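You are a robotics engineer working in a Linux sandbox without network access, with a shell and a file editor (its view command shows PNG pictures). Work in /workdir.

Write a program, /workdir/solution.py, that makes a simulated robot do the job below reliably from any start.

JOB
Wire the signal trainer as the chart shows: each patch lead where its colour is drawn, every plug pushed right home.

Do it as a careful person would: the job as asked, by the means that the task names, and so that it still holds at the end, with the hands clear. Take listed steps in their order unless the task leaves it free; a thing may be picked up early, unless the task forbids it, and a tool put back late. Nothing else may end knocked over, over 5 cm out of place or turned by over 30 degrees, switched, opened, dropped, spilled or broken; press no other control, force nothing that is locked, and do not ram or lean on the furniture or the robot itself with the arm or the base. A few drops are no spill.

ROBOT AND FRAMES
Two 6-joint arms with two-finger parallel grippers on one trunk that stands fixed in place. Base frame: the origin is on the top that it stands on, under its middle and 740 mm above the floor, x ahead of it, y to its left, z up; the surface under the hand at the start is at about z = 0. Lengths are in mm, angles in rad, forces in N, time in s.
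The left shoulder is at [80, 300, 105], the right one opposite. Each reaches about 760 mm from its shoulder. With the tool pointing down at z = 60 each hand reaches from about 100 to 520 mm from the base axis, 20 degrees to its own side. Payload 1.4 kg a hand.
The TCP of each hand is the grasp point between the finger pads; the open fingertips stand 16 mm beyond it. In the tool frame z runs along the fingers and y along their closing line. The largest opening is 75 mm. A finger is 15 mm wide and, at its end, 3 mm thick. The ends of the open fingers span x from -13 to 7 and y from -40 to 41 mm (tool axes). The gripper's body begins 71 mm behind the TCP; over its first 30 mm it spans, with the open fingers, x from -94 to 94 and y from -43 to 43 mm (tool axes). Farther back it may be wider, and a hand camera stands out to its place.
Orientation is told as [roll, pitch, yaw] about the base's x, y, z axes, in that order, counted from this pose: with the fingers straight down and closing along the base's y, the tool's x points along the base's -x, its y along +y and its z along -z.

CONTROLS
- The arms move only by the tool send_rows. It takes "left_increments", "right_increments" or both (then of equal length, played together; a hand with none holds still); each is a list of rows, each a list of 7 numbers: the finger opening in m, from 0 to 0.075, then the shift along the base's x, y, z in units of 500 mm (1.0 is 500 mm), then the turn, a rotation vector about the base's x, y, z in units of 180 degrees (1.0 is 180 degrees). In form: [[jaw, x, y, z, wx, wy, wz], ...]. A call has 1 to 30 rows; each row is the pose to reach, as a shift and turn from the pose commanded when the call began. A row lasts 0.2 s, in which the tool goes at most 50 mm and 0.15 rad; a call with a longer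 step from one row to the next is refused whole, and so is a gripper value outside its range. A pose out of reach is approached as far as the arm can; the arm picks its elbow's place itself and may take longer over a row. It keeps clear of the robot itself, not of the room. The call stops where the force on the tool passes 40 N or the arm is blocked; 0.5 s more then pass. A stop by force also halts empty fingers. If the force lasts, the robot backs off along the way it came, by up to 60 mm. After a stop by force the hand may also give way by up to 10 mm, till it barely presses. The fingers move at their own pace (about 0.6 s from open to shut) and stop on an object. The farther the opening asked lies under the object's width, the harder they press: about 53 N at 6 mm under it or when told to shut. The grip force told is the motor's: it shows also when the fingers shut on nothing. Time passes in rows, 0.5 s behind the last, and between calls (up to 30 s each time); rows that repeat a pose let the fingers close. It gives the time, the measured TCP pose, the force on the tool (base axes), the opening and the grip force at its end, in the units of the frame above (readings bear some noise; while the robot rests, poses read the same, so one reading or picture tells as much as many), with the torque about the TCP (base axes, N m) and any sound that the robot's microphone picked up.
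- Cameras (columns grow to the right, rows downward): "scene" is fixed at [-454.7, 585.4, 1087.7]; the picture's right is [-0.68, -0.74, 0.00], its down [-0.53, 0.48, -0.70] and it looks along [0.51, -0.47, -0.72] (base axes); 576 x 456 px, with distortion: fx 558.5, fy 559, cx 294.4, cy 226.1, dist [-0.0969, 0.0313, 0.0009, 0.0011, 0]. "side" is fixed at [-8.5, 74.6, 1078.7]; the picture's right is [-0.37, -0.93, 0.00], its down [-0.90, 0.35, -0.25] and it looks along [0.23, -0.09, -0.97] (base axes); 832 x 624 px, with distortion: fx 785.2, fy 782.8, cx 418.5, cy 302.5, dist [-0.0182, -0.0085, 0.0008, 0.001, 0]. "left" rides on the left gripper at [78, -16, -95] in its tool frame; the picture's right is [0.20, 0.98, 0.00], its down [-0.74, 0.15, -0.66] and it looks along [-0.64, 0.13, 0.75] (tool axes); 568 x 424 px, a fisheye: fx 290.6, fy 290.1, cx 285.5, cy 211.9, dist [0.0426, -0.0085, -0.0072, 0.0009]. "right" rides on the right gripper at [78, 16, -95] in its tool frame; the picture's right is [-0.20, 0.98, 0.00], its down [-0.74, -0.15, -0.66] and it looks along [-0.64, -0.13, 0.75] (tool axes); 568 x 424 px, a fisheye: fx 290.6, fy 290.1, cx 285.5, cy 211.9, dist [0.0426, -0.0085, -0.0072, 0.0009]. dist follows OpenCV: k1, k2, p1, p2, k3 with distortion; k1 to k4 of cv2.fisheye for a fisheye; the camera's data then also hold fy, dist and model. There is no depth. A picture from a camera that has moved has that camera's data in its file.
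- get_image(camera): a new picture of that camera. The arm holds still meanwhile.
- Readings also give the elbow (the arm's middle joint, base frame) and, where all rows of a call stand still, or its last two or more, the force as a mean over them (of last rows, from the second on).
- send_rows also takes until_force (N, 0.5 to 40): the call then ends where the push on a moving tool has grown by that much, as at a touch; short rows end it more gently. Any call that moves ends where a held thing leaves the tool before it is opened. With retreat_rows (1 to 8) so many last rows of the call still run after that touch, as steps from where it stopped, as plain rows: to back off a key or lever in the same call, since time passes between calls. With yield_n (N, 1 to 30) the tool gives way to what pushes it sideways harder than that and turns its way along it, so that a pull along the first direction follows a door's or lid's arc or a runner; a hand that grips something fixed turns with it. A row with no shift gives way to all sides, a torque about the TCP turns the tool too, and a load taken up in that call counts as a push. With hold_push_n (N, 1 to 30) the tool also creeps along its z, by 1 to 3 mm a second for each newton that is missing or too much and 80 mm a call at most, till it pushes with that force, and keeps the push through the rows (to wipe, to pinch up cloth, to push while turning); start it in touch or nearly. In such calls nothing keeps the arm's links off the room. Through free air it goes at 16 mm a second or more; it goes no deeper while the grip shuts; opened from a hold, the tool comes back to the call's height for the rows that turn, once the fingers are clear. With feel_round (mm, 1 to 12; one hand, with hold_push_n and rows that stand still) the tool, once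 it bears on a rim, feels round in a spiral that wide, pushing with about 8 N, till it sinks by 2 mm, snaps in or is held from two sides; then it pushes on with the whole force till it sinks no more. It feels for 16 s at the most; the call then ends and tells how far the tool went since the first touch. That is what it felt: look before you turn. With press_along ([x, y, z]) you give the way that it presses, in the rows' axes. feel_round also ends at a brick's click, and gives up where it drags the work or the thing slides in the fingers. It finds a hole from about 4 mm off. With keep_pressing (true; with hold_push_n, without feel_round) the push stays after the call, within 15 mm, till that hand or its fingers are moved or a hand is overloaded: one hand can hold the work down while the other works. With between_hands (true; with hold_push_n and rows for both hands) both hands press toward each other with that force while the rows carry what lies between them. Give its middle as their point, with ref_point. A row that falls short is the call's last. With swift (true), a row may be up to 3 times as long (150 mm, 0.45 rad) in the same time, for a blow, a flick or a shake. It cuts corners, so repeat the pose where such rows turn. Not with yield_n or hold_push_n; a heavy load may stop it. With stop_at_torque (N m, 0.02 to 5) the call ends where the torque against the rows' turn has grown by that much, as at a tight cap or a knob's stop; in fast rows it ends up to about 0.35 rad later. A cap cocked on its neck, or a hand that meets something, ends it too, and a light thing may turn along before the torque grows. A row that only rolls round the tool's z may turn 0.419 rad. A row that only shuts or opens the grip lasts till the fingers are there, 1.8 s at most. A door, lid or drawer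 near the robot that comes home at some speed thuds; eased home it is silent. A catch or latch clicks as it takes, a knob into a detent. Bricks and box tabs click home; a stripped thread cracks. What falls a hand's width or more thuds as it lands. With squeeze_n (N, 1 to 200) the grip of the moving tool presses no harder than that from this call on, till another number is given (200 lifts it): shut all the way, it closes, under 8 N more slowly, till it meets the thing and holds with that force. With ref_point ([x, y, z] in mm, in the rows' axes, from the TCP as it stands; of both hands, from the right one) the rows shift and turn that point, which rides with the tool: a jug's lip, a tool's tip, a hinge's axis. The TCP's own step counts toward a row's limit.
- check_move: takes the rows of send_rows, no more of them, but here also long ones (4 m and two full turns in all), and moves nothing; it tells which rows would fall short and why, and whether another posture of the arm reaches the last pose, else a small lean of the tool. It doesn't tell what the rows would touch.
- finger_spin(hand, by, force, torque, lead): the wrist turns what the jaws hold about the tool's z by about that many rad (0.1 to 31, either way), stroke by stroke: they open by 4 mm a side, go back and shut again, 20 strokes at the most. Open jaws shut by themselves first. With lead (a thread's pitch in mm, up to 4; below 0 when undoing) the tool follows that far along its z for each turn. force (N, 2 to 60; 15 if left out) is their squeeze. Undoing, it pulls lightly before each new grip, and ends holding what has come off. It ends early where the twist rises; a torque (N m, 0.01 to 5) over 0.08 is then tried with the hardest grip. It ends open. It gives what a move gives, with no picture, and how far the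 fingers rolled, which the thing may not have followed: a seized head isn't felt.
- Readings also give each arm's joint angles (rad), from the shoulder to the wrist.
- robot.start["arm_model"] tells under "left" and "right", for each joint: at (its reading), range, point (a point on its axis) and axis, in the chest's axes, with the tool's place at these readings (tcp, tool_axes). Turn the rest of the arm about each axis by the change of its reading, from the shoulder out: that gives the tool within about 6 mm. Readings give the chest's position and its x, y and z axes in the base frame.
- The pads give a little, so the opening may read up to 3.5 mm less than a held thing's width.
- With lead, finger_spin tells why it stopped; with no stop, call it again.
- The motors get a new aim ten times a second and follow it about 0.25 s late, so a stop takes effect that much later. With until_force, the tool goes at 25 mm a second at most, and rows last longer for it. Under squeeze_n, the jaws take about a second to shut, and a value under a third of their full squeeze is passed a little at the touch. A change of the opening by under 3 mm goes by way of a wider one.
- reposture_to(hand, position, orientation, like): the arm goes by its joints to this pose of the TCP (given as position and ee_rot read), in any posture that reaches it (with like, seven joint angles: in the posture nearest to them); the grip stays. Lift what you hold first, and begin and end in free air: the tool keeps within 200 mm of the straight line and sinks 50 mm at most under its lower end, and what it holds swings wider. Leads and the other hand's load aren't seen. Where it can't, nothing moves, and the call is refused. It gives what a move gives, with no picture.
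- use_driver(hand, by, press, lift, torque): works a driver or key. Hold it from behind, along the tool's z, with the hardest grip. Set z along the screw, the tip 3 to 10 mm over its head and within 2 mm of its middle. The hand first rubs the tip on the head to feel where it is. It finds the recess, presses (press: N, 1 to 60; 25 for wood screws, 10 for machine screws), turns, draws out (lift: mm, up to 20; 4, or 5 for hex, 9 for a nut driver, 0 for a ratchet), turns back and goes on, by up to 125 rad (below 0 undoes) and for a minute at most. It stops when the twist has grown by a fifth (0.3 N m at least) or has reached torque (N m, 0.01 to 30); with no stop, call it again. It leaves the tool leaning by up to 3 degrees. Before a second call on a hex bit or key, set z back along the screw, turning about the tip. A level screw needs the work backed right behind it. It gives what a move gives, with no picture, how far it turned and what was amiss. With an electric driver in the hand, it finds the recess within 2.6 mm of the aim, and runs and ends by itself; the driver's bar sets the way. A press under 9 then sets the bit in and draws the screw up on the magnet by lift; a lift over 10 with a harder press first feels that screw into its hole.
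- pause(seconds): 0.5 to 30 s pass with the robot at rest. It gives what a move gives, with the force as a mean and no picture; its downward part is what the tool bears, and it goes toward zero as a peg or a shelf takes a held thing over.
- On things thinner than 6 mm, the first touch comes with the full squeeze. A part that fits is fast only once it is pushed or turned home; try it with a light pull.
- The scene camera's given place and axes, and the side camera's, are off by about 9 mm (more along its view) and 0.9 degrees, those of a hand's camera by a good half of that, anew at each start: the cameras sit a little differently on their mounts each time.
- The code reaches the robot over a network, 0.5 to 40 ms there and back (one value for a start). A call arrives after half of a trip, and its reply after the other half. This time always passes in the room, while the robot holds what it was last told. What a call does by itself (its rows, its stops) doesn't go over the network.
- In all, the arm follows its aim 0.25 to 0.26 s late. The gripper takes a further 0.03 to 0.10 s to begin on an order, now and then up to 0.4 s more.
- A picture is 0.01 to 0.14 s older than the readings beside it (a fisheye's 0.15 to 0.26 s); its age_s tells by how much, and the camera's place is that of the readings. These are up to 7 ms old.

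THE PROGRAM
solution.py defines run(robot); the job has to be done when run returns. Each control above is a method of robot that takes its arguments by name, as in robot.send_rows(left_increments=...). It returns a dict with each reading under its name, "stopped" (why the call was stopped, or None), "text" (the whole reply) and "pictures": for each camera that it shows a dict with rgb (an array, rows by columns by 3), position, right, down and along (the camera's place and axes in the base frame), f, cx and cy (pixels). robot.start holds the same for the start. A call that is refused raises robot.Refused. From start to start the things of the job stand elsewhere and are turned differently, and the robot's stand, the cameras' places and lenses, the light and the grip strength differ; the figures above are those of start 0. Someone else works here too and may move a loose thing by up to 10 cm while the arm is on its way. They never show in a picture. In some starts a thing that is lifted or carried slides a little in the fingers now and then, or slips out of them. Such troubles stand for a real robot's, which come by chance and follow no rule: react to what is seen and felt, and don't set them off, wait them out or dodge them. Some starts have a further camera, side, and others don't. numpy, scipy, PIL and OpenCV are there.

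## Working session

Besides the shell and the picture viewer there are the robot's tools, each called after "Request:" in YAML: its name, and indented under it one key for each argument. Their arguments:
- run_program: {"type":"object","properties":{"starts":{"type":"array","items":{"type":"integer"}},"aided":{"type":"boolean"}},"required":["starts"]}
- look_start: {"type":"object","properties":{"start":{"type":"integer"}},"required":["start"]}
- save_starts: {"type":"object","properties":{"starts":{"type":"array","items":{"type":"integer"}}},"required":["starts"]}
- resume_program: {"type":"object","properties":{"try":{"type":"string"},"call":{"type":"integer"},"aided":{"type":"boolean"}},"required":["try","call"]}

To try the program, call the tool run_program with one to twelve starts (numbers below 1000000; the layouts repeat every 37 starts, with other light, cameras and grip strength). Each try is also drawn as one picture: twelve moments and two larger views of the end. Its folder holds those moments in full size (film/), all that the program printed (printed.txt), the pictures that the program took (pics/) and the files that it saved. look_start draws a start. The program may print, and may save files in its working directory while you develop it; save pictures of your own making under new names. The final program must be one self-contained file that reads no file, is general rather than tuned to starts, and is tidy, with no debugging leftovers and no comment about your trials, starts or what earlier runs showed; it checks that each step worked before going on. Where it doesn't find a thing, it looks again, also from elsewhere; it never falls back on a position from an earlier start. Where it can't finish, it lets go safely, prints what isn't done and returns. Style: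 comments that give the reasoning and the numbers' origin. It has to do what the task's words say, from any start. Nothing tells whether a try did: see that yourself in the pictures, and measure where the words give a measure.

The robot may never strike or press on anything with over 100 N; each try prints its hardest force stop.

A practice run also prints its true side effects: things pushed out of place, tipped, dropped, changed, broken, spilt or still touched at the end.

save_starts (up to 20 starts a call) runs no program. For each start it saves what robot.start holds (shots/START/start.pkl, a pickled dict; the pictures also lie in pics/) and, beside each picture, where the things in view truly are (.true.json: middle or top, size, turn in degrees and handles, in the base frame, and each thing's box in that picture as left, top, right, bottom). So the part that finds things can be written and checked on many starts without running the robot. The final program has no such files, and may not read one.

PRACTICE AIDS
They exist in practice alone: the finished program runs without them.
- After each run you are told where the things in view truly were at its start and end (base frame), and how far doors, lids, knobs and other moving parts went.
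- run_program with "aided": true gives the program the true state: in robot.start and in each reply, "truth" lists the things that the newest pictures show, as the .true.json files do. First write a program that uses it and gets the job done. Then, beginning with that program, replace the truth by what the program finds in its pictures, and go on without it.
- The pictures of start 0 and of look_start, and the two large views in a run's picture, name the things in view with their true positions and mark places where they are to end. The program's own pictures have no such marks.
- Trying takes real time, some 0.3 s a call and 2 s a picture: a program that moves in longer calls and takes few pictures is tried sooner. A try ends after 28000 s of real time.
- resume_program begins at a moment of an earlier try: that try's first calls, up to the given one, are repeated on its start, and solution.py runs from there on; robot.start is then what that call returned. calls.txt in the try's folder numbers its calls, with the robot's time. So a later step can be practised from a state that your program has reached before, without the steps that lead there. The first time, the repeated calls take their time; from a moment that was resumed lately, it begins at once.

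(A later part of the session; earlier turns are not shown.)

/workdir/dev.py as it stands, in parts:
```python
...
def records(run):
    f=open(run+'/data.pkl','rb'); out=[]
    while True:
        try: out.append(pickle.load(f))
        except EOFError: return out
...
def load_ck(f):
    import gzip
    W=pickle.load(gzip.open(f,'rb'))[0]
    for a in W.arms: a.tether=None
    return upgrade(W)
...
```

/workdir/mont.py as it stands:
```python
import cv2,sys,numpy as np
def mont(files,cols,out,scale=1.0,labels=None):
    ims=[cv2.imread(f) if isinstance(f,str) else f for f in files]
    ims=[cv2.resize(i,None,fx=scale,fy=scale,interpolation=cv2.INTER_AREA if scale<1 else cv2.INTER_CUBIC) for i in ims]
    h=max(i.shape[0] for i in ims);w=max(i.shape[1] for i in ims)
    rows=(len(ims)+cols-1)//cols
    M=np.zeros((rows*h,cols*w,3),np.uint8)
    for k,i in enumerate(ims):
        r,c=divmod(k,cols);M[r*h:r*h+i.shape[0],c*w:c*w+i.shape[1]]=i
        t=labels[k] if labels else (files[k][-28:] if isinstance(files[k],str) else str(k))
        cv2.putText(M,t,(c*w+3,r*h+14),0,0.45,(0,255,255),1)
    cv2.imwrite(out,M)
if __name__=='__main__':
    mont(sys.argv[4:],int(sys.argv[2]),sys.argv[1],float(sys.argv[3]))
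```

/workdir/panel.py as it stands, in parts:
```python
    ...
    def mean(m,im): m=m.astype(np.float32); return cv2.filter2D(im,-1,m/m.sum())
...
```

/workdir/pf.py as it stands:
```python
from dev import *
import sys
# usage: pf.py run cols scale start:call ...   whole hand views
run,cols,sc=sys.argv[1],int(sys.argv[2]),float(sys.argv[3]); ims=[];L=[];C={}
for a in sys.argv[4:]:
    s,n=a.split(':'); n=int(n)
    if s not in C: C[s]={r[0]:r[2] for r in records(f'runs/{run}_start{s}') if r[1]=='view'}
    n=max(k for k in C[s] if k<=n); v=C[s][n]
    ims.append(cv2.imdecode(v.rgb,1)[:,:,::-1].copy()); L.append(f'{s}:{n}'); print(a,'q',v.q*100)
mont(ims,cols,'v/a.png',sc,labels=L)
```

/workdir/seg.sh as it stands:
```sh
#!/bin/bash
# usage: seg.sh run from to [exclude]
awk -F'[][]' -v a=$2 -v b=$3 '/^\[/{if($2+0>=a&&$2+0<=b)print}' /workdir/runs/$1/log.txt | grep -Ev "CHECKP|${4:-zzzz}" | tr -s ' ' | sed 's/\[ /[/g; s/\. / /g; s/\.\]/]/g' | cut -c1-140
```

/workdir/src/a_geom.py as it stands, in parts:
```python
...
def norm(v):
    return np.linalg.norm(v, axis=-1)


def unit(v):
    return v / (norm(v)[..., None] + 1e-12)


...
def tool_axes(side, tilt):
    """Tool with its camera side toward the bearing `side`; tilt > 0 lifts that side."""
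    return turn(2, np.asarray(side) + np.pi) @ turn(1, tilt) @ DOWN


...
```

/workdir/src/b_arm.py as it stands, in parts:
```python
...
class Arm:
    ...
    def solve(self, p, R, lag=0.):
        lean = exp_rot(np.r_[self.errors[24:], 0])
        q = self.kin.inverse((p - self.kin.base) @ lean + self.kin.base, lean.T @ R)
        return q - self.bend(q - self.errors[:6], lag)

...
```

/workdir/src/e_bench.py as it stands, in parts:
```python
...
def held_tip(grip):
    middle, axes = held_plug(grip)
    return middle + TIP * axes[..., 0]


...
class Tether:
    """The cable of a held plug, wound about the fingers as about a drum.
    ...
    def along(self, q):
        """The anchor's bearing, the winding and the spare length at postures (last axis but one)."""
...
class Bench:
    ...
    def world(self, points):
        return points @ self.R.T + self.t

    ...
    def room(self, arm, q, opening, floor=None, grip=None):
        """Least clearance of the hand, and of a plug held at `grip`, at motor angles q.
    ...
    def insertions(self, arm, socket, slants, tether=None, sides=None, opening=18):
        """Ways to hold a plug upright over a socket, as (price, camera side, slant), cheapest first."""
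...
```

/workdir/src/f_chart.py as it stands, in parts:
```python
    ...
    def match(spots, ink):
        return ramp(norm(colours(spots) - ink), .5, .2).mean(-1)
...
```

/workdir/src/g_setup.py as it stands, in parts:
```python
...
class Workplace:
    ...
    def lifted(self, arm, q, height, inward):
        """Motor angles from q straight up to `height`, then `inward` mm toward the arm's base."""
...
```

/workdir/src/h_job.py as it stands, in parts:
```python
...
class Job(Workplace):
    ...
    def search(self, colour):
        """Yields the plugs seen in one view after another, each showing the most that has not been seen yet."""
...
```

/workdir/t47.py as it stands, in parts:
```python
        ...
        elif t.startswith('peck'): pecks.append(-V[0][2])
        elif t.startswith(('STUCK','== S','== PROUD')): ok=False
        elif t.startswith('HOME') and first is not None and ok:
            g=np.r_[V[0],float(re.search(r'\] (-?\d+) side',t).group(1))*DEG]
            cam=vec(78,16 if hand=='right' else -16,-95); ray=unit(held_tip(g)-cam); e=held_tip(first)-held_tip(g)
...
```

```bash
cd /workdir && for a in "5 392 430" "8 75 118" "8 788 850" "9 754 800" "11 404 445"; do set -- $a; echo "== $a"; ./seg.sh 037_start$1 $2 $3 | grep -E "held|SETB|pivoted" | cut -c1-120; done; python3 - <<'E'
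from dev import *
import re
ims=[];L=[]
for s,a,b in((9,754,845),(24,690,708),(8,75,118),(8,788,850)):
    for f in sorted(glob.glob(f'runs/037_start{s}/held_*.png')):
        n=int(re.search(r'held_(\d+)',f).group(1))
        if a<=n<=b: ims.append(cv2.imread(f)); L.append(f'{s}:{n}')
mont(ims,6,'v/a.png',1,labels=L)
E
```

```text
== 5 392 430
[412] pivoted at [-1.5 152.5 89.2] wound, spare [153.4 126.7]
[413] held [8.6 0 20 ] 19 -> [3.6 0.9 14.5] 12 sc 49 far 53@12 w 11.7 truth [7.6 1.6 10.2] 11
[421] pivoted at [-5.7 153.6 82.2] wound, spare [141.6 143.7]
[422] held [4.7 0.9 14.2] 19 -> [4.5 0.8 12.8] 13 sc 68 far 68@12 w 11.7 truth [7.1 2.3 10.2] 11
[430] pivoted at [-32.4 151.9 81.2] wound, spare [135.7 177.7]
== 8 75 118
[95] pivoted at [-34.5 -151.6 88.9] wound, spare [-155.2 74.8]
[96] held [9.4 0 19.2] 20 -> [-5.3 0 13.2] -66 sc -4 far 24@-66 w 11.8 truth [0.6 -0.6 7 ] -5
[103] pivoted at [-35 -153.1 87.2] wound, spare [-155 73.4]
[104] held [6.9 0 18.7] 18 -> [-1.8 0.1 17 ] -23 sc 5 far 19@-23 w 11.8 truth [0.6 -0.7 7.2] -5
[114] pivoted at [-140 -126.1 85.3] wound, spare [-129.7 96.7]
[115] held [5.6 0.1 17.2] 20 -> [-5 0 15.3] -2 sc 4 far 24@-2 w 11.8 truth [-0.1 1 7.9] -4
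[115] SETBACK the plug did not turn upright
== 8 788 850
[834] pivoted at [-137.7 -122.8 89.3] wound, spare [-158.5 45.6]
[835] held [9 0 19.8] 19 -> [-4.7 -0.2 15.2] -35 sc -7 far 13@-35 w 11.8
[843] pivoted at [-139.7 -121.9 84 ] wound, spare [-158.3 61.8]
[844] held [4.3 -0.2 16.5] 19 -> [-5.1 -0.5 14.3] -35 sc -7 far 19@-35 w 11.8
== 9 754 800
[773] pivoted at [-111.1 -146 90.6] wound, spare [101.8 133.4]
[774] held [-0.5 0 23.5] 20 -> [6.2 0.2 18.8] 60 sc 32 far 57@60 w 10.8
[782] pivoted at [-112.2 -147.7 90.5] wound, spare [118.6 107.2]
[783] held [0.3 0.2 23.4] 16 -> [8.5 0.4 13.1] 73 sc 19 far 47@73 w 10.8
[791] pivoted at [-112.4 -149.6 87.3] wound, spare [109.4 117.6]
[792] held [0.9 0.4 20 ] 11 -> [0.9 0.4 20 ] 11 sc -26 far -7@-32 w 11.5
[792] SETBACK the plug did not turn upright
== 11 404 445
[426] pivoted at [18.8 152.4 88 ] wound, spare [127.5 117.8]
[427] held [8.2 0 18.9] 20 -> [-0.8 -0.5 14.3] -54 sc 3 far 20@-54 w 11.6 truth [5 1.6 10.7] -40
[437] pivoted at [-135.9 126.5 88.3] wound, spare [155.9 110.2]
[438] held [10.8 -0.5 17.8] 21 -> [1.9 -0.9 16.2] -26 sc 1 far 24@-26 w 11.6 truth [4.7 0 11.7] -34
[445] pivoted at [-136.2 126.9 86.7] wound, spare [157.1 107.8]
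```

View /workdir/v/a.png

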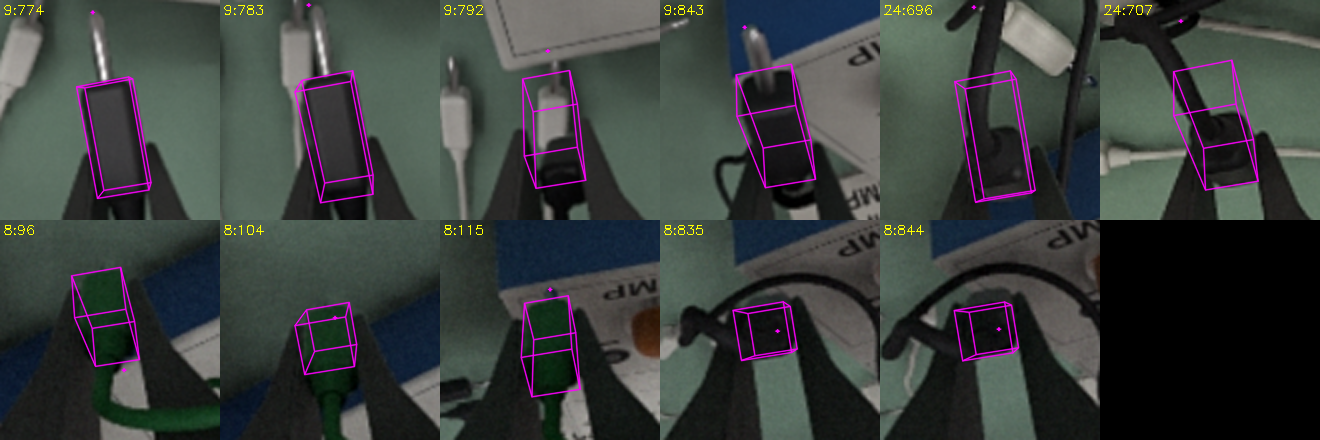

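```bash
cd /workdir && ls runs/037_start5/ck_* | head -8; cat > t49.py <<'E'
from dev import *
def at(run,call,held,wound,way,other):
    cks=[int(f.split('_')[-1][:-4]) for f in glob.glob(f'runs/{run}/ck_*.pkl')]
    W=load_ck(f'runs/{run}/ck_{max(c for c in cks if c<=call)}.pkl')
    v=[r for r in records('runs/'+run) if r[1]=='view' and r[0]<=call][-1][2]
    arm=[a for a in W.arms if a.hand==v.hand][0]; arm.q,arm.lag=v.q,v.lag; arm.jaw=0.; W.active=arm
    if held is not None:
        arm.held=np.r_[held[:3],held[3]*DEG]
        T=Tether(arm,arm.q,way,W.bench.world(SOCKETS[other])+45*UP,True); w=T.along(arm.q[None])[1][0]
        T.bearing+=2*np.pi*round((wound*DEG-w)/2/np.pi); arm.tether=T
    return W,arm
if __name__=='__main__':
  for run,call,held,wound,way,other,socket in (('037_start5',297,[8.8,.5,20.1,17],138,-1,8,3),('037_start25',853,[7.1,-.3,14.8,13],155,-1,9,6)):
    W,arm=at(run,call,held,wound,way,other,); b=W.bench
    print('q',arm.q*100,'range',arm.kin.range.T*100,arm.tether.along(arm.q[None])[1]/DEG)
    for c,side,_ in b.insertions(arm,socket,arm.held[3:],arm.tether)[:4]:
        R=tool_axes(side,-arm.held[3]); p=b.world(SOCKETS[socket])+20*UP-R@held_tip(arm.held); goal=arm.solve(p,R)
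        up,down=(W.lifted(arm,q,140,0) for q in (arm.q,goal)); path=np.vstack([up,np.linspace(up[-1],down[-1],8),down[::-1],goal])
        print('cost %.1f'%c,'goal',goal*100); print(' room',b.room(arm,path,12,0.,arm.held).round()); print(' spare',arm.tether.along(path)[2].round(),(arm.tether.along(path)[1]/DEG).round()[[0,-1]])
E
python3 t49.py
```

```text
runs/037_start5/ck_1033.pkl
runs/037_start5/ck_1168.pkl
runs/037_start5/ck_1279.pkl
runs/037_start5/ck_1284.pkl
runs/037_start5/ck_129.pkl
runs/037_start5/ck_1318.pkl
runs/037_start5/ck_219.pkl
runs/037_start5/ck_272.pkl
q [-54.   38.9 147.  131.2 159.4  84.6] range [[-301.9 -153.6   60.  -153.6    3.5 -205.9]
 [ 258.3  205.9  305.4  153.6  310.7  205.9]] [138.2]
cost 0.6 goal [-75.1  84.7  61.2 144.1 171.5  51. ]
 room [ 45.  51.  56.  62.  62.  62.  52.  26.   5.  -8. -23. -28. -21. -21. -21.  11.  16.]
 spare [144. 141. 136. 129. 129. 129. 153. 175. 191. 193. 186. 173. 158. 158. 158. 136. 132.] [138.  23.]
cost 0.6 goal [-75.2  82.9  64.6 140.3 166.8  33.9]
 room [ 45.  51.  56.  62.  62.  62.  55.  33.  18.   9.  -0. -11. -22. -22. -22.  16.  16.]
 spare [144. 141. 136. 129. 129. 129. 151. 171. 186. 187. 181. 171. 159. 159. 159. 131. 131.] [138.  15.]
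cost 0.8 goal [-75.4  81.9  66.5 138.1 161.8  17. ]
 room [ 45.  51.  56.  62.  62.  62.  56.  36.  22.  15.   7.  -2. -12. -12. -12.  16.  16.]
 spare [144. 141. 136. 129. 129. 129. 151. 170. 184. 184. 179. 170. 158. 158. 158. 130. 130.] [138.   6.]
cost 1.0 goal [-74.9  87.4  55.8 149.6 175.7  68.3]
 room [ 45.  51.  56.  62.  62.  62.  51.  24.   4.  -9. -24. -29. -22. -22. -22.  -2.  16.]
 spare [144. 141. 136. 129. 129. 129. 153. 174. 189. 193. 185. 172. 155. 155. 155. 149. 133.] [138.  31.]
q [ 14.5  55.6 126.2 140.2 159.1 156.1] range [[-258.3 -153.6   60.  -153.6    3.5 -205.9]
 [ 301.9  205.9  305.4  153.6  310.7  205.9]] [155.3]
cost 0.7 goal [-43.5  72.5  86.1 138.2 156.8   3.5]
 room [29. 35. 46. 61. 61. 61. 53. 41. 31.  2.  2. 39. 39. 39. 39. 28. 16. 16.]
 spare [122. 119. 114. 104. 104. 104. 138. 167. 174. 161. 139. 111.  78.  78.  78.  84.  87.  87.] [155. -45.]
cost 0.7 goal [-43.2  72.6  86.1 138.6 153.  -13.2]
 room [29. 35. 46. 61. 61. 61. 53. 41. 32.  2.  2. 39. 39. 39. 39. 28. 16. 16.]
 spare [122. 119. 114. 104. 104. 104. 138. 167. 175. 163. 141. 113.  81.  81.  81.  87.  90.  90.] [155. -54.]
cost 0.7 goal [-43.9  72.6  86.  138.7 160.7  20.1]
 room [29. 35. 46. 61. 61. 61. 54. 41. 30.  2.  4. 39. 39. 39. 39. 28. 16. 16.]
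 spare [122. 119. 114. 104. 104. 104. 138. 166. 173. 159. 136. 108.  75.  75.  75.  81.  84.  84.] [155. -37.]
cost 0.7 goal [-42.9  72.7  85.7 139.7 149.3 -29.9]
 room [29. 35. 46. 61. 61. 61. 53. 41. 33.  3.  2. 40. 40. 40. 40. 28. 16. 16.]
 spare [122. 119. 114. 104. 104. 104. 138. 168. 175. 163. 142. 114.  82.  82.  82.  90.  93.  93.] [155. -64.]
```

```bash
cd /workdir && cat > t50.py <<'E'
import sys,glob,re,numpy as np
# first pivot of each take: winding against how the plug ended up
rows=[]
for run in sys.argv[1:]:
  for d in sorted(glob.glob(f'runs/{run}_start*'),key=lambda d:int(d.split('start')[1])):
    cur=None; seated=set()
    for l in open(d+'/log.txt'):
        m=re.match(r'\[(\d+)\] *(.*)',l)
        if not m: continue
        n,t=m.groups(); w=t.split(); V=[np.array(x.split(),float) for x in re.findall(r'\[([-\d\. ]+)\]',t)]
        if t.startswith('HOME'): seated.add(col)
        if t.startswith('== PLAN'): col=w[2]; cur=dict(name=run+':'+d.split('start')[1]+':'+n,sl=float(w[w.index('slant')+1]),c=col,second=col in seated,piv=0)
        if not cur: continue
        if w[0]=='pivoted':
            cur['piv']+=1
            if cur['piv']==1: cur['at']=V[0]; cur['wound'],cur['spare']=V[1]
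        if w[0]=='held' and cur['piv']==1 and 'd' not in cur:
            s=[int(x) for x in re.findall(r'\] (-?\d+)',t)]; cur['d']=(V[2] if len(V)>2 else V[1])-V[0]; cur['ds']=s[-1]-s[0]; rows.append(cur)
        if w[0]=='hover': cur['hw']=V[1]; cur['he']=V[0]
        if w[0]=='SETBACK' and 'out' not in cur: cur['out']=' '.join(w[2:6])
        if t.startswith('HOME'): cur['out']='ok'; cur=None
for second in (0,1):
  for way in (1,-1):
    for lo,hi in((0,60),(60,100),(100,125),(125,145),(145,400)):
        r=[r for r in rows if r['second']==second and r['sl']*way>0 and lo<=abs(r['wound'])<hi]
        if r: print('second' if second else 'first ','MP'[way>0],lo,len(r),'repivot',sum(x['piv']>1 for x in r),'ds',np.percentile([x['ds'] for x in r],[10,50,90]).round(),'dz',np.percentile([x['d'][2] for x in r],[10,50,90]).round(),'spare',np.percentile([x['spare'] for x in r],[10,50]).round())
for r in rows:
    if 'hw' in r and (np.linalg.norm(r['he'])>6 or 'turned' in r.get('out','') or abs(r['hw'][0])>170): print(r['name'],r['c'][:3],int(r['second']),'sl %.0f'%r['sl'],'piv',r['wound'],r['spare'],'hover',r['hw'],r['he'],r.get('out'))
E
python3 t50.py 036 037
```

```text
first  P 0 62 repivot 1 ds [-1.  2.  5.] dz [-1.  0.  2.] spare [275. 275.]
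first  P 60 10 repivot 0 ds [1. 2. 8.] dz [-1.  1.  2.] spare [275. 275.]
first  P 100 1 repivot 0 ds [5. 5. 5.] dz [2. 2. 2.] spare [275. 275.]
first  P 125 1 repivot 0 ds [3. 3. 3.] dz [-1. -1. -1.] spare [275. 275.]
first  P 145 4 repivot 0 ds [-11.  -3.  -1.] dz [-2. -0.  2.] spare [ 95. 187.]
first  M 0 51 repivot 6 ds [-11.  -5.   7.] dz [-9. -5. -2.] spare [275. 275.]
first  M 60 8 repivot 0 ds [-12.  -6.  -0.] dz [-5. -4. -1.] spare [275. 275.]
first  M 100 2 repivot 0 ds [-16. -11.  -6.] dz [-9. -7. -6.] spare [275. 275.]
first  M 125 1 repivot 0 ds [-9. -9. -9.] dz [-6. -6. -6.] spare [275. 275.]
first  M 145 2 repivot 0 ds [-9. -8. -8.] dz [-3. -3. -2.] spare [275. 275.]
second P 100 11 repivot 1 ds [-4.  5.  8.] dz [-2.  2.  4.] spare [112. 125.]
second P 125 16 repivot 0 ds [-1.  3. 10.] dz [-5.  3.  6.] spare [ 35. 121.]
second P 145 24 repivot 1 ds [ 0.  5. 16.] dz [-0.  3.  5.] spare [23. 53.]
second M 0 2 repivot 0 ds [ 0.  6. 11.] dz [-8.  1.  9.] spare [275. 275.]
second M 60 3 repivot 0 ds [-5.  5. 11.] dz [-5. -5.  2.] spare [123. 164.]
second M 100 16 repivot 1 ds [-12.  -8.   0.] dz [-8. -5. -2.] spare [104. 122.]
second M 125 14 repivot 2 ds [-8. -2.  2.] dz [-8. -2.  1.] spare [102. 123.]
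second M 145 40 repivot 5 ds [-11.  -1.  38.] dz [-9. -3.  1.] spare [ 65. 115.]
036:0:182 yel 1 sl -55 piv 142.1 137.3 hover [-60.4 153.9] [ 1.5 -0.3 -8.4] ok
036:0:232 red 0 sl -55 piv 38.0 275.0 hover [  2.8 275. ] [ 0.9  0.9 -3.9] plug turned in the
036:0:434 blu 1 sl -60 piv 147.2 116.4 hover [ -6.8 103.6] [ -7.    0.3 -15.9] cable holds the hand
036:0:637 whi 0 sl 80 piv 100.9 275.0 hover [307.5 275. ] [2.8 0.2 2. ] ok
036:1:111 gre 1 sl 100 piv -154.9 16.3 hover [-131.6  128.9] [ -0.3  -0.9 -13.2] plug did not go
036:1:304 gre 1 sl -55 piv 168.0 117.8 hover [-33.2 148.9] [ 0.6 -1.1 -9.2] plug turned in the
036:1:520 red 0 sl -50 piv 16.3 275.0 hover [-20.6 275. ] [ 1.6  2.1 -8.9] ok
036:1:567 red 1 sl 80 piv -122.0 168.4 hover [ 75.  141.4] [-0.1 -0.9 -8.8] ok
036:1:605 blu 0 sl -50 piv -24.0 275.0 hover [-30.7 275. ] [ 2.2 -0.8 -4.9] plug turned in the
036:5:99 gre 1 sl 80 piv 147.7 48.7 hover [137.3 127.7] [ 3.4  3.3 -7.9] ok
036:5:193 yel 1 sl -55 piv 152.6 146.7 hover [ 12.9 132.3] [-1.1 -2.4 -9.3] ok
036:5:545 red 0 sl -55 piv 29.3 275.0 hover [  6.8 275. ] [-22.5  22.3 -16.1] cable holds the hand
036:7:436 bla 0 sl 60 piv 0.4 275.0 hover [-97.3 275. ] [ 1.   1.5 -7.7] ok
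036:9:160 yel 1 sl 75 piv -150.8 140.2 hover [-153.4   89.2] [ 2.  -0.3 -7.1] plug did not go
036:9:468 yel 1 sl 80 piv -149.8 138.5 hover [-154.    86.2] [ 1.7  2.9 -6.9] ok
036:9:672 blu 1 sl -55 piv 150.4 117.2 hover [-126.4   60.4] [ 0.8 -1.1 -7.2] ok
036:9:727 bla 0 sl 100 piv 38.8 275.0 hover [-87. 275.] [-1.4 -3.1 -9.2] ok
036:10:97 gre 1 sl 90 piv -162.1 115.6 hover [-166.3   90.4] [-0.8  0.7 -8.3] plug did not go
036:10:233 gre 1 sl -52 piv 145.0 105.0 hover [  4.5 146.1] [-1.4  0.4 -7.2] ok
036:10:336 yel 1 sl -50 piv 145.2 158.3 hover [ 22.5 120.3] [ 1.2  0.5 -7.6] ok
036:10:567 blu 1 sl -55 piv 168.7 106.3 hover [-35.   72.3] [ 1.  -0.2 -9.5] ok
036:10:765 whi 1 sl -70 piv -206.1 78.4 hover [-50.3 174.4] [ 0.3 -1.8 -1.9] plug turned in the
036:13:429 blu 1 sl -52 piv 161.1 145.8 hover [-41.4  86.6] [ 0.   6.5 -2.1] ok
036:13:547 bla 0 sl 65 piv -11.7 275.0 hover [  4.4 275. ] [ 2.9  5.4 -5.9] ok
036:13:762 whi 1 sl 90 piv 133.9 124.7 hover [191.1 116.7] [-3.5  0.  -3.2] ok
036:16:103 gre 1 sl 90 piv 154.6 45.7 hover [136.  123.4] [  4.    2.4 -10. ] ok
036:16:284 red 1 sl 75 piv -120.7 178.0 hover [128.   95.1] [ 1.5  0.4 -7.4] plug turned in the
036:16:340 red 1 sl -60 piv -115.2 121.1 hover [-31.7 119.7] [ 1.   0.2 -6.4] ok
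036:16:506 blu 1 sl -55 piv 182.7 112.9 hover [177.7  29.1] [-1.2  1.   2.5] ok
036:16:609 bla 1 sl -65 piv -155.5 69.9 hover [-131.9  168.2] [-0.4  2.3 -0.8] plug turned in the
036:19:366 red 1 sl 60 piv -118.4 113.9 hover [123.9 108.6] [ 0.6 -0.1  0.5] plug turned in the
036:19:747 bla 0 sl 75 piv 92.0 275.0 hover [ 44.1 275. ] [ 1.7 -0.6 -1.4] plug turned in the
036:21:189 yel 1 sl -55 piv 119.3 142.3 hover [ 14.2 119.9] [-3.2 -1.7 -5. ] ok
036:21:393 blu 1 sl -55 piv 158.4 122.2 hover [-5.6 74. ] [-2.1 -0.6 -6.3] ok
037:1:397 gre 1 sl -50 piv -171.0 108.2 hover [-234.2   74.4] [ -1.4  -0.  -11.7] plug did not go
037:1:818 yel 1 sl -55 piv 166.8 109.9 hover [213.3  71.6] [ 0.5 -0.  -9.9] plug did not go
037:5:140 gre 1 sl 80 piv 147.6 49.6 hover [137.9 131.9] [ 1.2 -1.7 -6.6] ok
037:5:679 red 1 sl 60 piv 163.4 39.7 hover [130.6 101.3] [ 3.1  1.5 -7.5] ok
037:8:925 bla 1 sl -61 piv -180.6 36.3 hover [-187.7  115.6] [-0.   0.9  2. ] plug did not go
037:9:547 blu 1 sl -55 piv 151.9 116.3 hover [-126.9   63.8] [-0.7  0.9 -6.5] ok
037:9:656 bla 0 sl 100 piv 22.5 275.0 hover [-85.8 275. ] [-1.  -1.2 -8.4] ok
037:9:976 whi 0 sl 80 piv 155.1 99.5 hover [187.5 114.2] [ 0.2 -1.7 -6.1] ok
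037:11:404 blu 1 sl -50 piv 127.5 117.8 hover [213.7  20.9] [1.4 0.7 0.4] plug slipped from the
037:18:377 yel 1 sl -60 piv 146.5 161.4 hover [-39.3 151.7] [ -0.    0.9 -10.6] ok
037:18:1047 blu 1 sl -60 piv 56.8 275.0 hover [-33.7 275. ] [-6.5 -1.   5.2] plug slipped from the
037:18:1218 bla 0 sl -55 piv 17.8 275.0 hover [ 73.9 275. ] [ 1.5 -1.  -6.7] plug slipped from the
037:24:463 red 1 sl -70 piv 153.9 117.8 hover [ 31.3 134.8] [-5.7 -5.  -1.1] None
037:25:179 gre 1 sl 91 piv 165.2 41.5 hover [174.  106.8] [ 2.3  0.1 -0.4] ok
037:25:285 yel 1 sl 90 piv -124.0 154.5 hover [-175.    84.7] [-0.4  1.4 -5.7] ok
037:25:416 red 0 sl 75 piv -222.4 275.0 hover [-135.1  275. ] [ 4.1  1.3 -6.3] ok
037:25:874 blu 1 sl -50 piv 140.6 160.3 hover [-32.3  92.7] [ -1.6   1.7 -11.6] ok
037:25:1219 whi 1 sl 86 piv 138.2 120.7 hover [200.4 111.4] [ 1.9  0.4 -6.8] ok
```

```bash
cd /workdir && cat > t51.py <<'E'
import glob,re,sys,numpy as np,collections
from dev import *
R=collections.defaultdict(list)
for run in sys.argv[1:]:
  for d in sorted(glob.glob(f'runs/{run}_start*')):
    H=[]; ok=False; seated=set()
    for l in open(d+'/log.txt'):
        m=re.match(r'\[(\d+)\] *(.*)',l)
        if not m: continue
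        n,t=m.groups(); w=t.split(); V=[np.array(x.split(),float) for x in re.findall(r'\[([-\d\. ]+)\]',t)]
        if t.startswith('== PLAN'): colour=w[2]; hand=w[4]; sl=float(w[w.index('slant')+1]); H=[]; ok=True; piv=0
        elif w[0]=='pivoted': piv+=1
        elif w[0]=='taken': tk=np.r_[V[0],sl*DEG]
        elif w[0]=='held':
            s=[int(x)*DEG for x in re.findall(r'\] (-?\d+)',t)]; H.append((np.r_[V[0],s[0]],np.r_[V[1],s[1]]))
        elif t.startswith(('STUCK','== S','== PROUD')): ok=False
        elif t.startswith('HOME'):
            if ok and piv==1 and len(H)>1:
                g=np.r_[V[0],float(re.search(r'\] (-?\d+) side',t).group(1))*DEG]
                cam=vec(78,16 if hand=='right' else -16,-95); ray=unit(held_tip(g)-cam); side=unit(np.cross(ray,[0,1,0]))
                E=[held_tip(x)-held_tip(g) for x in (H[0][0],H[0][1],H[1][1])]
                R['MP'[sl>0],colour in seated].append([e@ray for e in E]+[e@side for e in E]+[(x[3]-g[3])/DEG for x in (H[0][0],H[0][1],H[1][1])]+list((H[0][0]-g)[[0,2]])+[sl])
            ok=False; seated.add(colour)
print('ray: prior, after pivot, at socket | side | slant | prior middle x z')
for c,v in sorted(R.items()):
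    v=np.array(v); print(c,len(v),'mean',v.mean(0).round(1),'\n       sd',v.std(0).round(1))
for way in 'MP':
    v=np.array(R[way,True]+R[way,False]); print(way,'corr with slant',[np.corrcoef(v[:,k],v[:,-1])[0,1].round(2) for k in (0,2,9,10)], 'final on prior',np.polyfit(v[:,0],v[:,2],1))
E
python3 t51.py 036 037
```

```text
ray: prior, after pivot, at socket | side | slant | prior middle x z
('M', False) 33 mean [  3.3   2.9   3.1  -2.8   0.5   0.7   4.5   1.8   2.   -1.    4.8 -52.2] 
       sd [1.7 2.1 2.2 2.5 1.1 0.9 4.5 3.7 3.2 1.2 2.2 3.2]
('M', True) 32 mean [  3.3   2.8   2.8  -2.4   0.5   0.9   2.2   1.    1.4  -0.2   4.3 -58.2] 
       sd [2.2 1.9 1.8 3.7 1.7 1.2 4.7 2.1 1.7 2.1 3.3 6.9]
('P', False) 58 mean [-0.8 -0.2  0.4 -1.   0.6  0.9 -0.2  2.3  2.   1.3 -0.3 70. ] 
       sd [ 1.8  1.2  1.2  1.1  0.5  0.6  3.3  1.6  1.3  1.   1.4 11.6]
('P', True) 31 mean [-0.4 -0.1  0.2  0.9  1.   1.  -4.3  0.2  0.7  1.3 -1.7 79.4] 
       sd [ 3.2  2.5  2.4  2.   0.6  0.7  5.6  2.8  2.   1.5  2.5 16.8]
M corr with slant [np.float64(0.11), np.float64(0.04), np.float64(-0.42), np.float64(-0.08)] final on prior [0.6 1. ]
P corr with slant [np.float64(0.38), np.float64(0.44), np.float64(0.03), np.float64(0.33)] final on prior [0.6 0.6]
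```

```bash
cd /workdir && ./seg.sh 037_start9 754 784 "travel|plans" | cut -c1-100 | head -24; ./seg.sh 037_start8 1195 1222 "travel|plans" | cut -c1-100| head -20; ./seg.sh 037_start8 545 600 "travel|plans|pivot [0-9]|press 1[2468]|stroke|pull" | cut -c1-100| head -20
```

```text
[754] plugs black q0.84! [-51 -178 5] -169
[754] == PLAN black 13 right cost 3.87 7.02 slant 99.67 at [-51 -178.1 5.2] open 28.0 roll 9.95
[757] over it [5.5 1.6 -1 ] q 0.68 of 0.84
[758] down [-2.2 -1 6.5] [3.9 -2.2 1.5]
[759] down [1.2 -1.9 -0.3] [3.1 -3 3.5]
[762] gripped [0.9 -1.8 1.5] 11.5 6.7
[764] taken [5.9 -0 12.4] 100
[768] pivot 2 1.0 short 5.07 0.13 11.5 6.8
[769] pivot 4 2.01 short 5.1 -3.59 10.8 29.5
[770] pivot 6 3.03 short 12.77 -2.11 10.8 29.4
[771] pivot 7 5.03 short -25.03 -0.11 10.8 30.2
[772] pivot 8 0.03 short -0.13 -3.31 10.8 29.2
[773] pivoted at [-111.1 -146 90.6] wound, spare [101.8 133.4]
[774] held [-0.5 0 23.5] 20 -> [6.2 0.2 18.8] 60 sc 32 far 57@60 w 10.8
[777] pivot 2 1.0 short 8.6 -0.39 10.8 29.4
[778] pivot 4 2.72 short 12.01 -1.36 10.8 29.8
[779] pivot 6 4.72 short -20.09 -3.58 10.8 30.1
[780] pivot 7 0.7 short -12.0 -4.35 10.8 29.7
[781] pivot 8 0.0 short -2.92 -5.31 10.8 29.6
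[782] pivoted at [-112.2 -147.7 90.5] wound, spare [118.6 107.2]
[783] held [0.3 0.2 23.4] 16 -> [8.5 0.4 13.1] 73 sc 19 far 47@73 w 10.8
[1195] plugs black q0.59! [-65 -219 7] -98 d6 r25 q0.40! [-66 -204 9] 104 d-5 r-18 q0.41 [-265 -15 8
[1195] == PLAN black 13 right cost 1.67 10.07 slant -69.5 at [-65.2 -219.2 7.4] open 28.0 roll 9.95
[1197] over it [1 2.7 -2.6] q 0.46 of 0.59
[1198] down [0.9 0.1 8.7] [0.1 -0.4 2.9]
[1199] down [2.1 1.5 -1.8] [-1.2 0.5 8.8]
[1202] gripped [1.7 0.1 0.2] 11.8 5.9
[1204] taken [-3.7 -0 12.7] -69
[1209] pivot 2 1.0 short 5.46 4.63 12.0 6.1
[1210] pivot 4 2.09 short 5.83 9.06 11.8 5.8
[1211] pivot 6 3.26 short 3.66 11.08 12.0 6.3
[1212] STOP stopped in row 4 (right hand): the held thing left the tool; the commanded pose 
[1212] pivot 7 3.99 short -17.33 5.58 0.0 16.1
[1213] pivoted at [19.1 -151.6 88.2] wound, spare [-92.5 275 ]
[1213] SETBACK the plug slipped from the fingers
[1215] outside
[545] plugs black q0.67! [115 -210 8] 32 d-3 r-15 q0.50 [87 -68 8] 91 d-6 r-19 q0.49 [84 -56 8] 110 
[545] == PLAN black 13 right cost 0.0 6.87 slant -53.49 at [114.7 -210.4 8 ] open 28.0 roll 0.0
[548] over it [-1.7 -0.6 -0.3] q 0.65 of 0.67
[549] down [1.4 3.3 6.9] [-0.9 -1.3 2.5]
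[550] down [-0.2 1.3 -0.5] [-2.4 1.2 6.4]
[553] gripped [2.7 0.5 0.4] 11.8 5.0
[555] taken [-3 0 14] -53
[565] pivoted at [19 -151.6 86.9] wound, spare [-178.5 162.4]
[566] held [8.7 0 17.4] 21 -> [3.8 -0.1 15.2] 18 sc 19 far 21@18 w 11.8
[571] hover [-1.3 0 3.1] side 136.38 wound, spare [-139.7 140.1]
[572] held [3.8 -0.1 15.2] 18 -> [3.9 0.2 15.8] 18 sc 33 far 33@19 w 10.8
[572] sight 13 tip-hole [-3.5 0.7 22.9] mouth-kin [1.4 -0.8 -0.4]
[578] peck 0.36 [-3 0.7 -7.4] [-2.3 -0.1 5.3]
[579] press 10 [-3 0.2 -7.7] [1.5 -1.5 16.8] 
[584] press 20 [-3.7 1.5 -11.3] [-0.2 -0.4 24.4] 
[586] STUCK None
[589] sway 4.5
[596] press 20 [-9.1 -2 -11.8] [-1 0.4 25.2] 
[598] STUCK None
[599] == STIR 18
```

```bash
cd /workdir && python3 pf.py 037 3 0.7 8:565 8:568 8:585 8:595 8:660 8:950
```

```text
8:565 q [ -77.    66.   139.    91.5   95.3 -100.6]
8:568 q [ -58.4   42.9  145.3  141.5  155.6 -160.2]
8:585 q [-55.7  -7.1 190.8 113.9 169.7  40.1]
8:595 q [-55.4  -2.3 198.  105.  170.9  41.3]
8:660 q [-56.6  -3.7 199.5 103.4 168.4  39.7]
8:950 q [ -80.6   57.4  150.8  128.8   86.8 -191.4]
```

View /workdir/v/a.png

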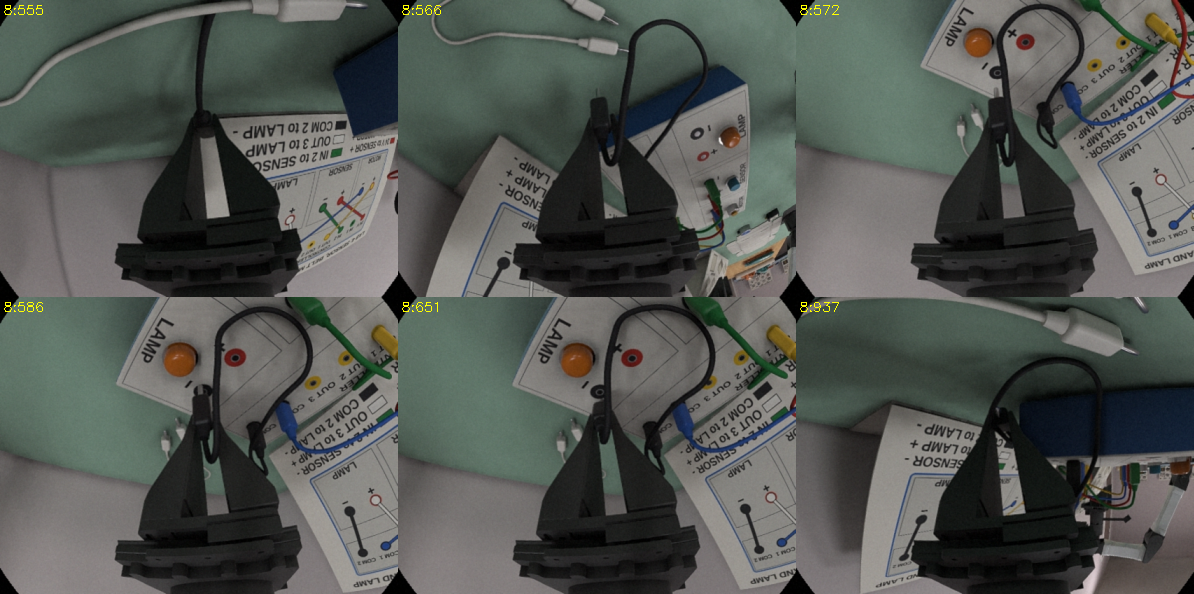

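```bash
cd /workdir && for d in runs/036_start*; do grep -B1 "SETBACK the plug turned" $d/log.txt | grep held | sed "s|^|${d#runs/036_start} |" | tr -s ' ' | cut -c1-130; done; python3 - <<'E'
import glob,re,collections,numpy as np
# near and far scores over the socket where the plug then went in
R=collections.defaultdict(list)
for d in glob.glob('/workdir/runs/03[67]_start*'):
    S=[];h=False
    for l in open(d+'/log.txt'):
        w=l.split()
        if '== PLAN' in l: c=w[3]; S=[]; h=False
        elif w[1:2]==['hover']: h=True
        elif w[1:2]==['held'] and h:
            m=re.search(r'sc (-?\d+) far (-?\d+)@(-?\d+)',l); S.append(tuple(map(int,m.groups())))
        elif w[1:2]==['HOME']: R[c]+=S; S=[]
for c,v in R.items():
    v=np.array(v); odd=v[(v[:,2]<0)|(v[:,2]>42)]; print(c,len(v),'near min',np.sort(v[:,0])[:6],'odd far-near',np.sort(odd[:,1]-odd[:,0])[-6:])
E
```

```text
0 [254] held [ 6.7 0.6 18.9] 19 -> [11.6 0.3 10.3] 105 sc 29 far 46@105 w 10.8 truth [ 9.8 2.3 15.2] 22
1 [327] held [ 8.4 0. 20.9] 20 -> [ 5.1 -0.3 22. ] -16 sc -6 far 13@-16 w 10.5 truth [23. -0.5 -2.7] -105
1 [638] held [ 4.4 1.5 10.4] 1 -> [ 5.1 1.4 10.2] -1 sc 32 far 35@-1 w 10.8 truth [ 8.7 -2. 13.2] -6
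10 [787] held [ 5. -0.4 17.5] 14 -> [15. 0.4 9.4] 100 sc -3 far 21@100 w 10.8 truth [ 6.8 0.1 14.6] 16
16 [306] held [-4.9 -1.1 17.9] 21 -> [ 1.4 -1. 10.3] 80 sc 7 far 27@80 w 10.9 truth [-5.3 -7.4 22.3] 27
16 [630] held [ 8.6 0. 20.2] 18 -> [ 6.7 -0.6 17.4] -4 sc 3 far 27@-4 w 10.8
19 [434] held [ 2.4 -0.1 14.4] 41 -> [ 2.1 0.2 15.5] 43 sc 56 far 60@42 w 10.9 truth [ 2.5 -2.7 17.9] 40
19 [780] held [-3.8 0.5 15.7] 14 -> [-6.4 0.6 15.4] -2 sc 4 far 24@-2 w 10.9
green 75 near min [27 29 29 31 31 34] odd far-near [0 2]
yellow 66 near min [14 25 25 28 31 31] odd far-near []
red 66 near min [21 21 26 26 27 28] odd far-near [6 6 9]
blue 56 near min [20 23 35 36 40 42] odd far-near [3 5]
black 44 near min [-16   1   7   7  20  20] odd far-near [ 1  7 11 19]
white 19 near min [-20 -18 -16 -16 -14 -13] odd far-near [13 15 15 19 19 20]
```

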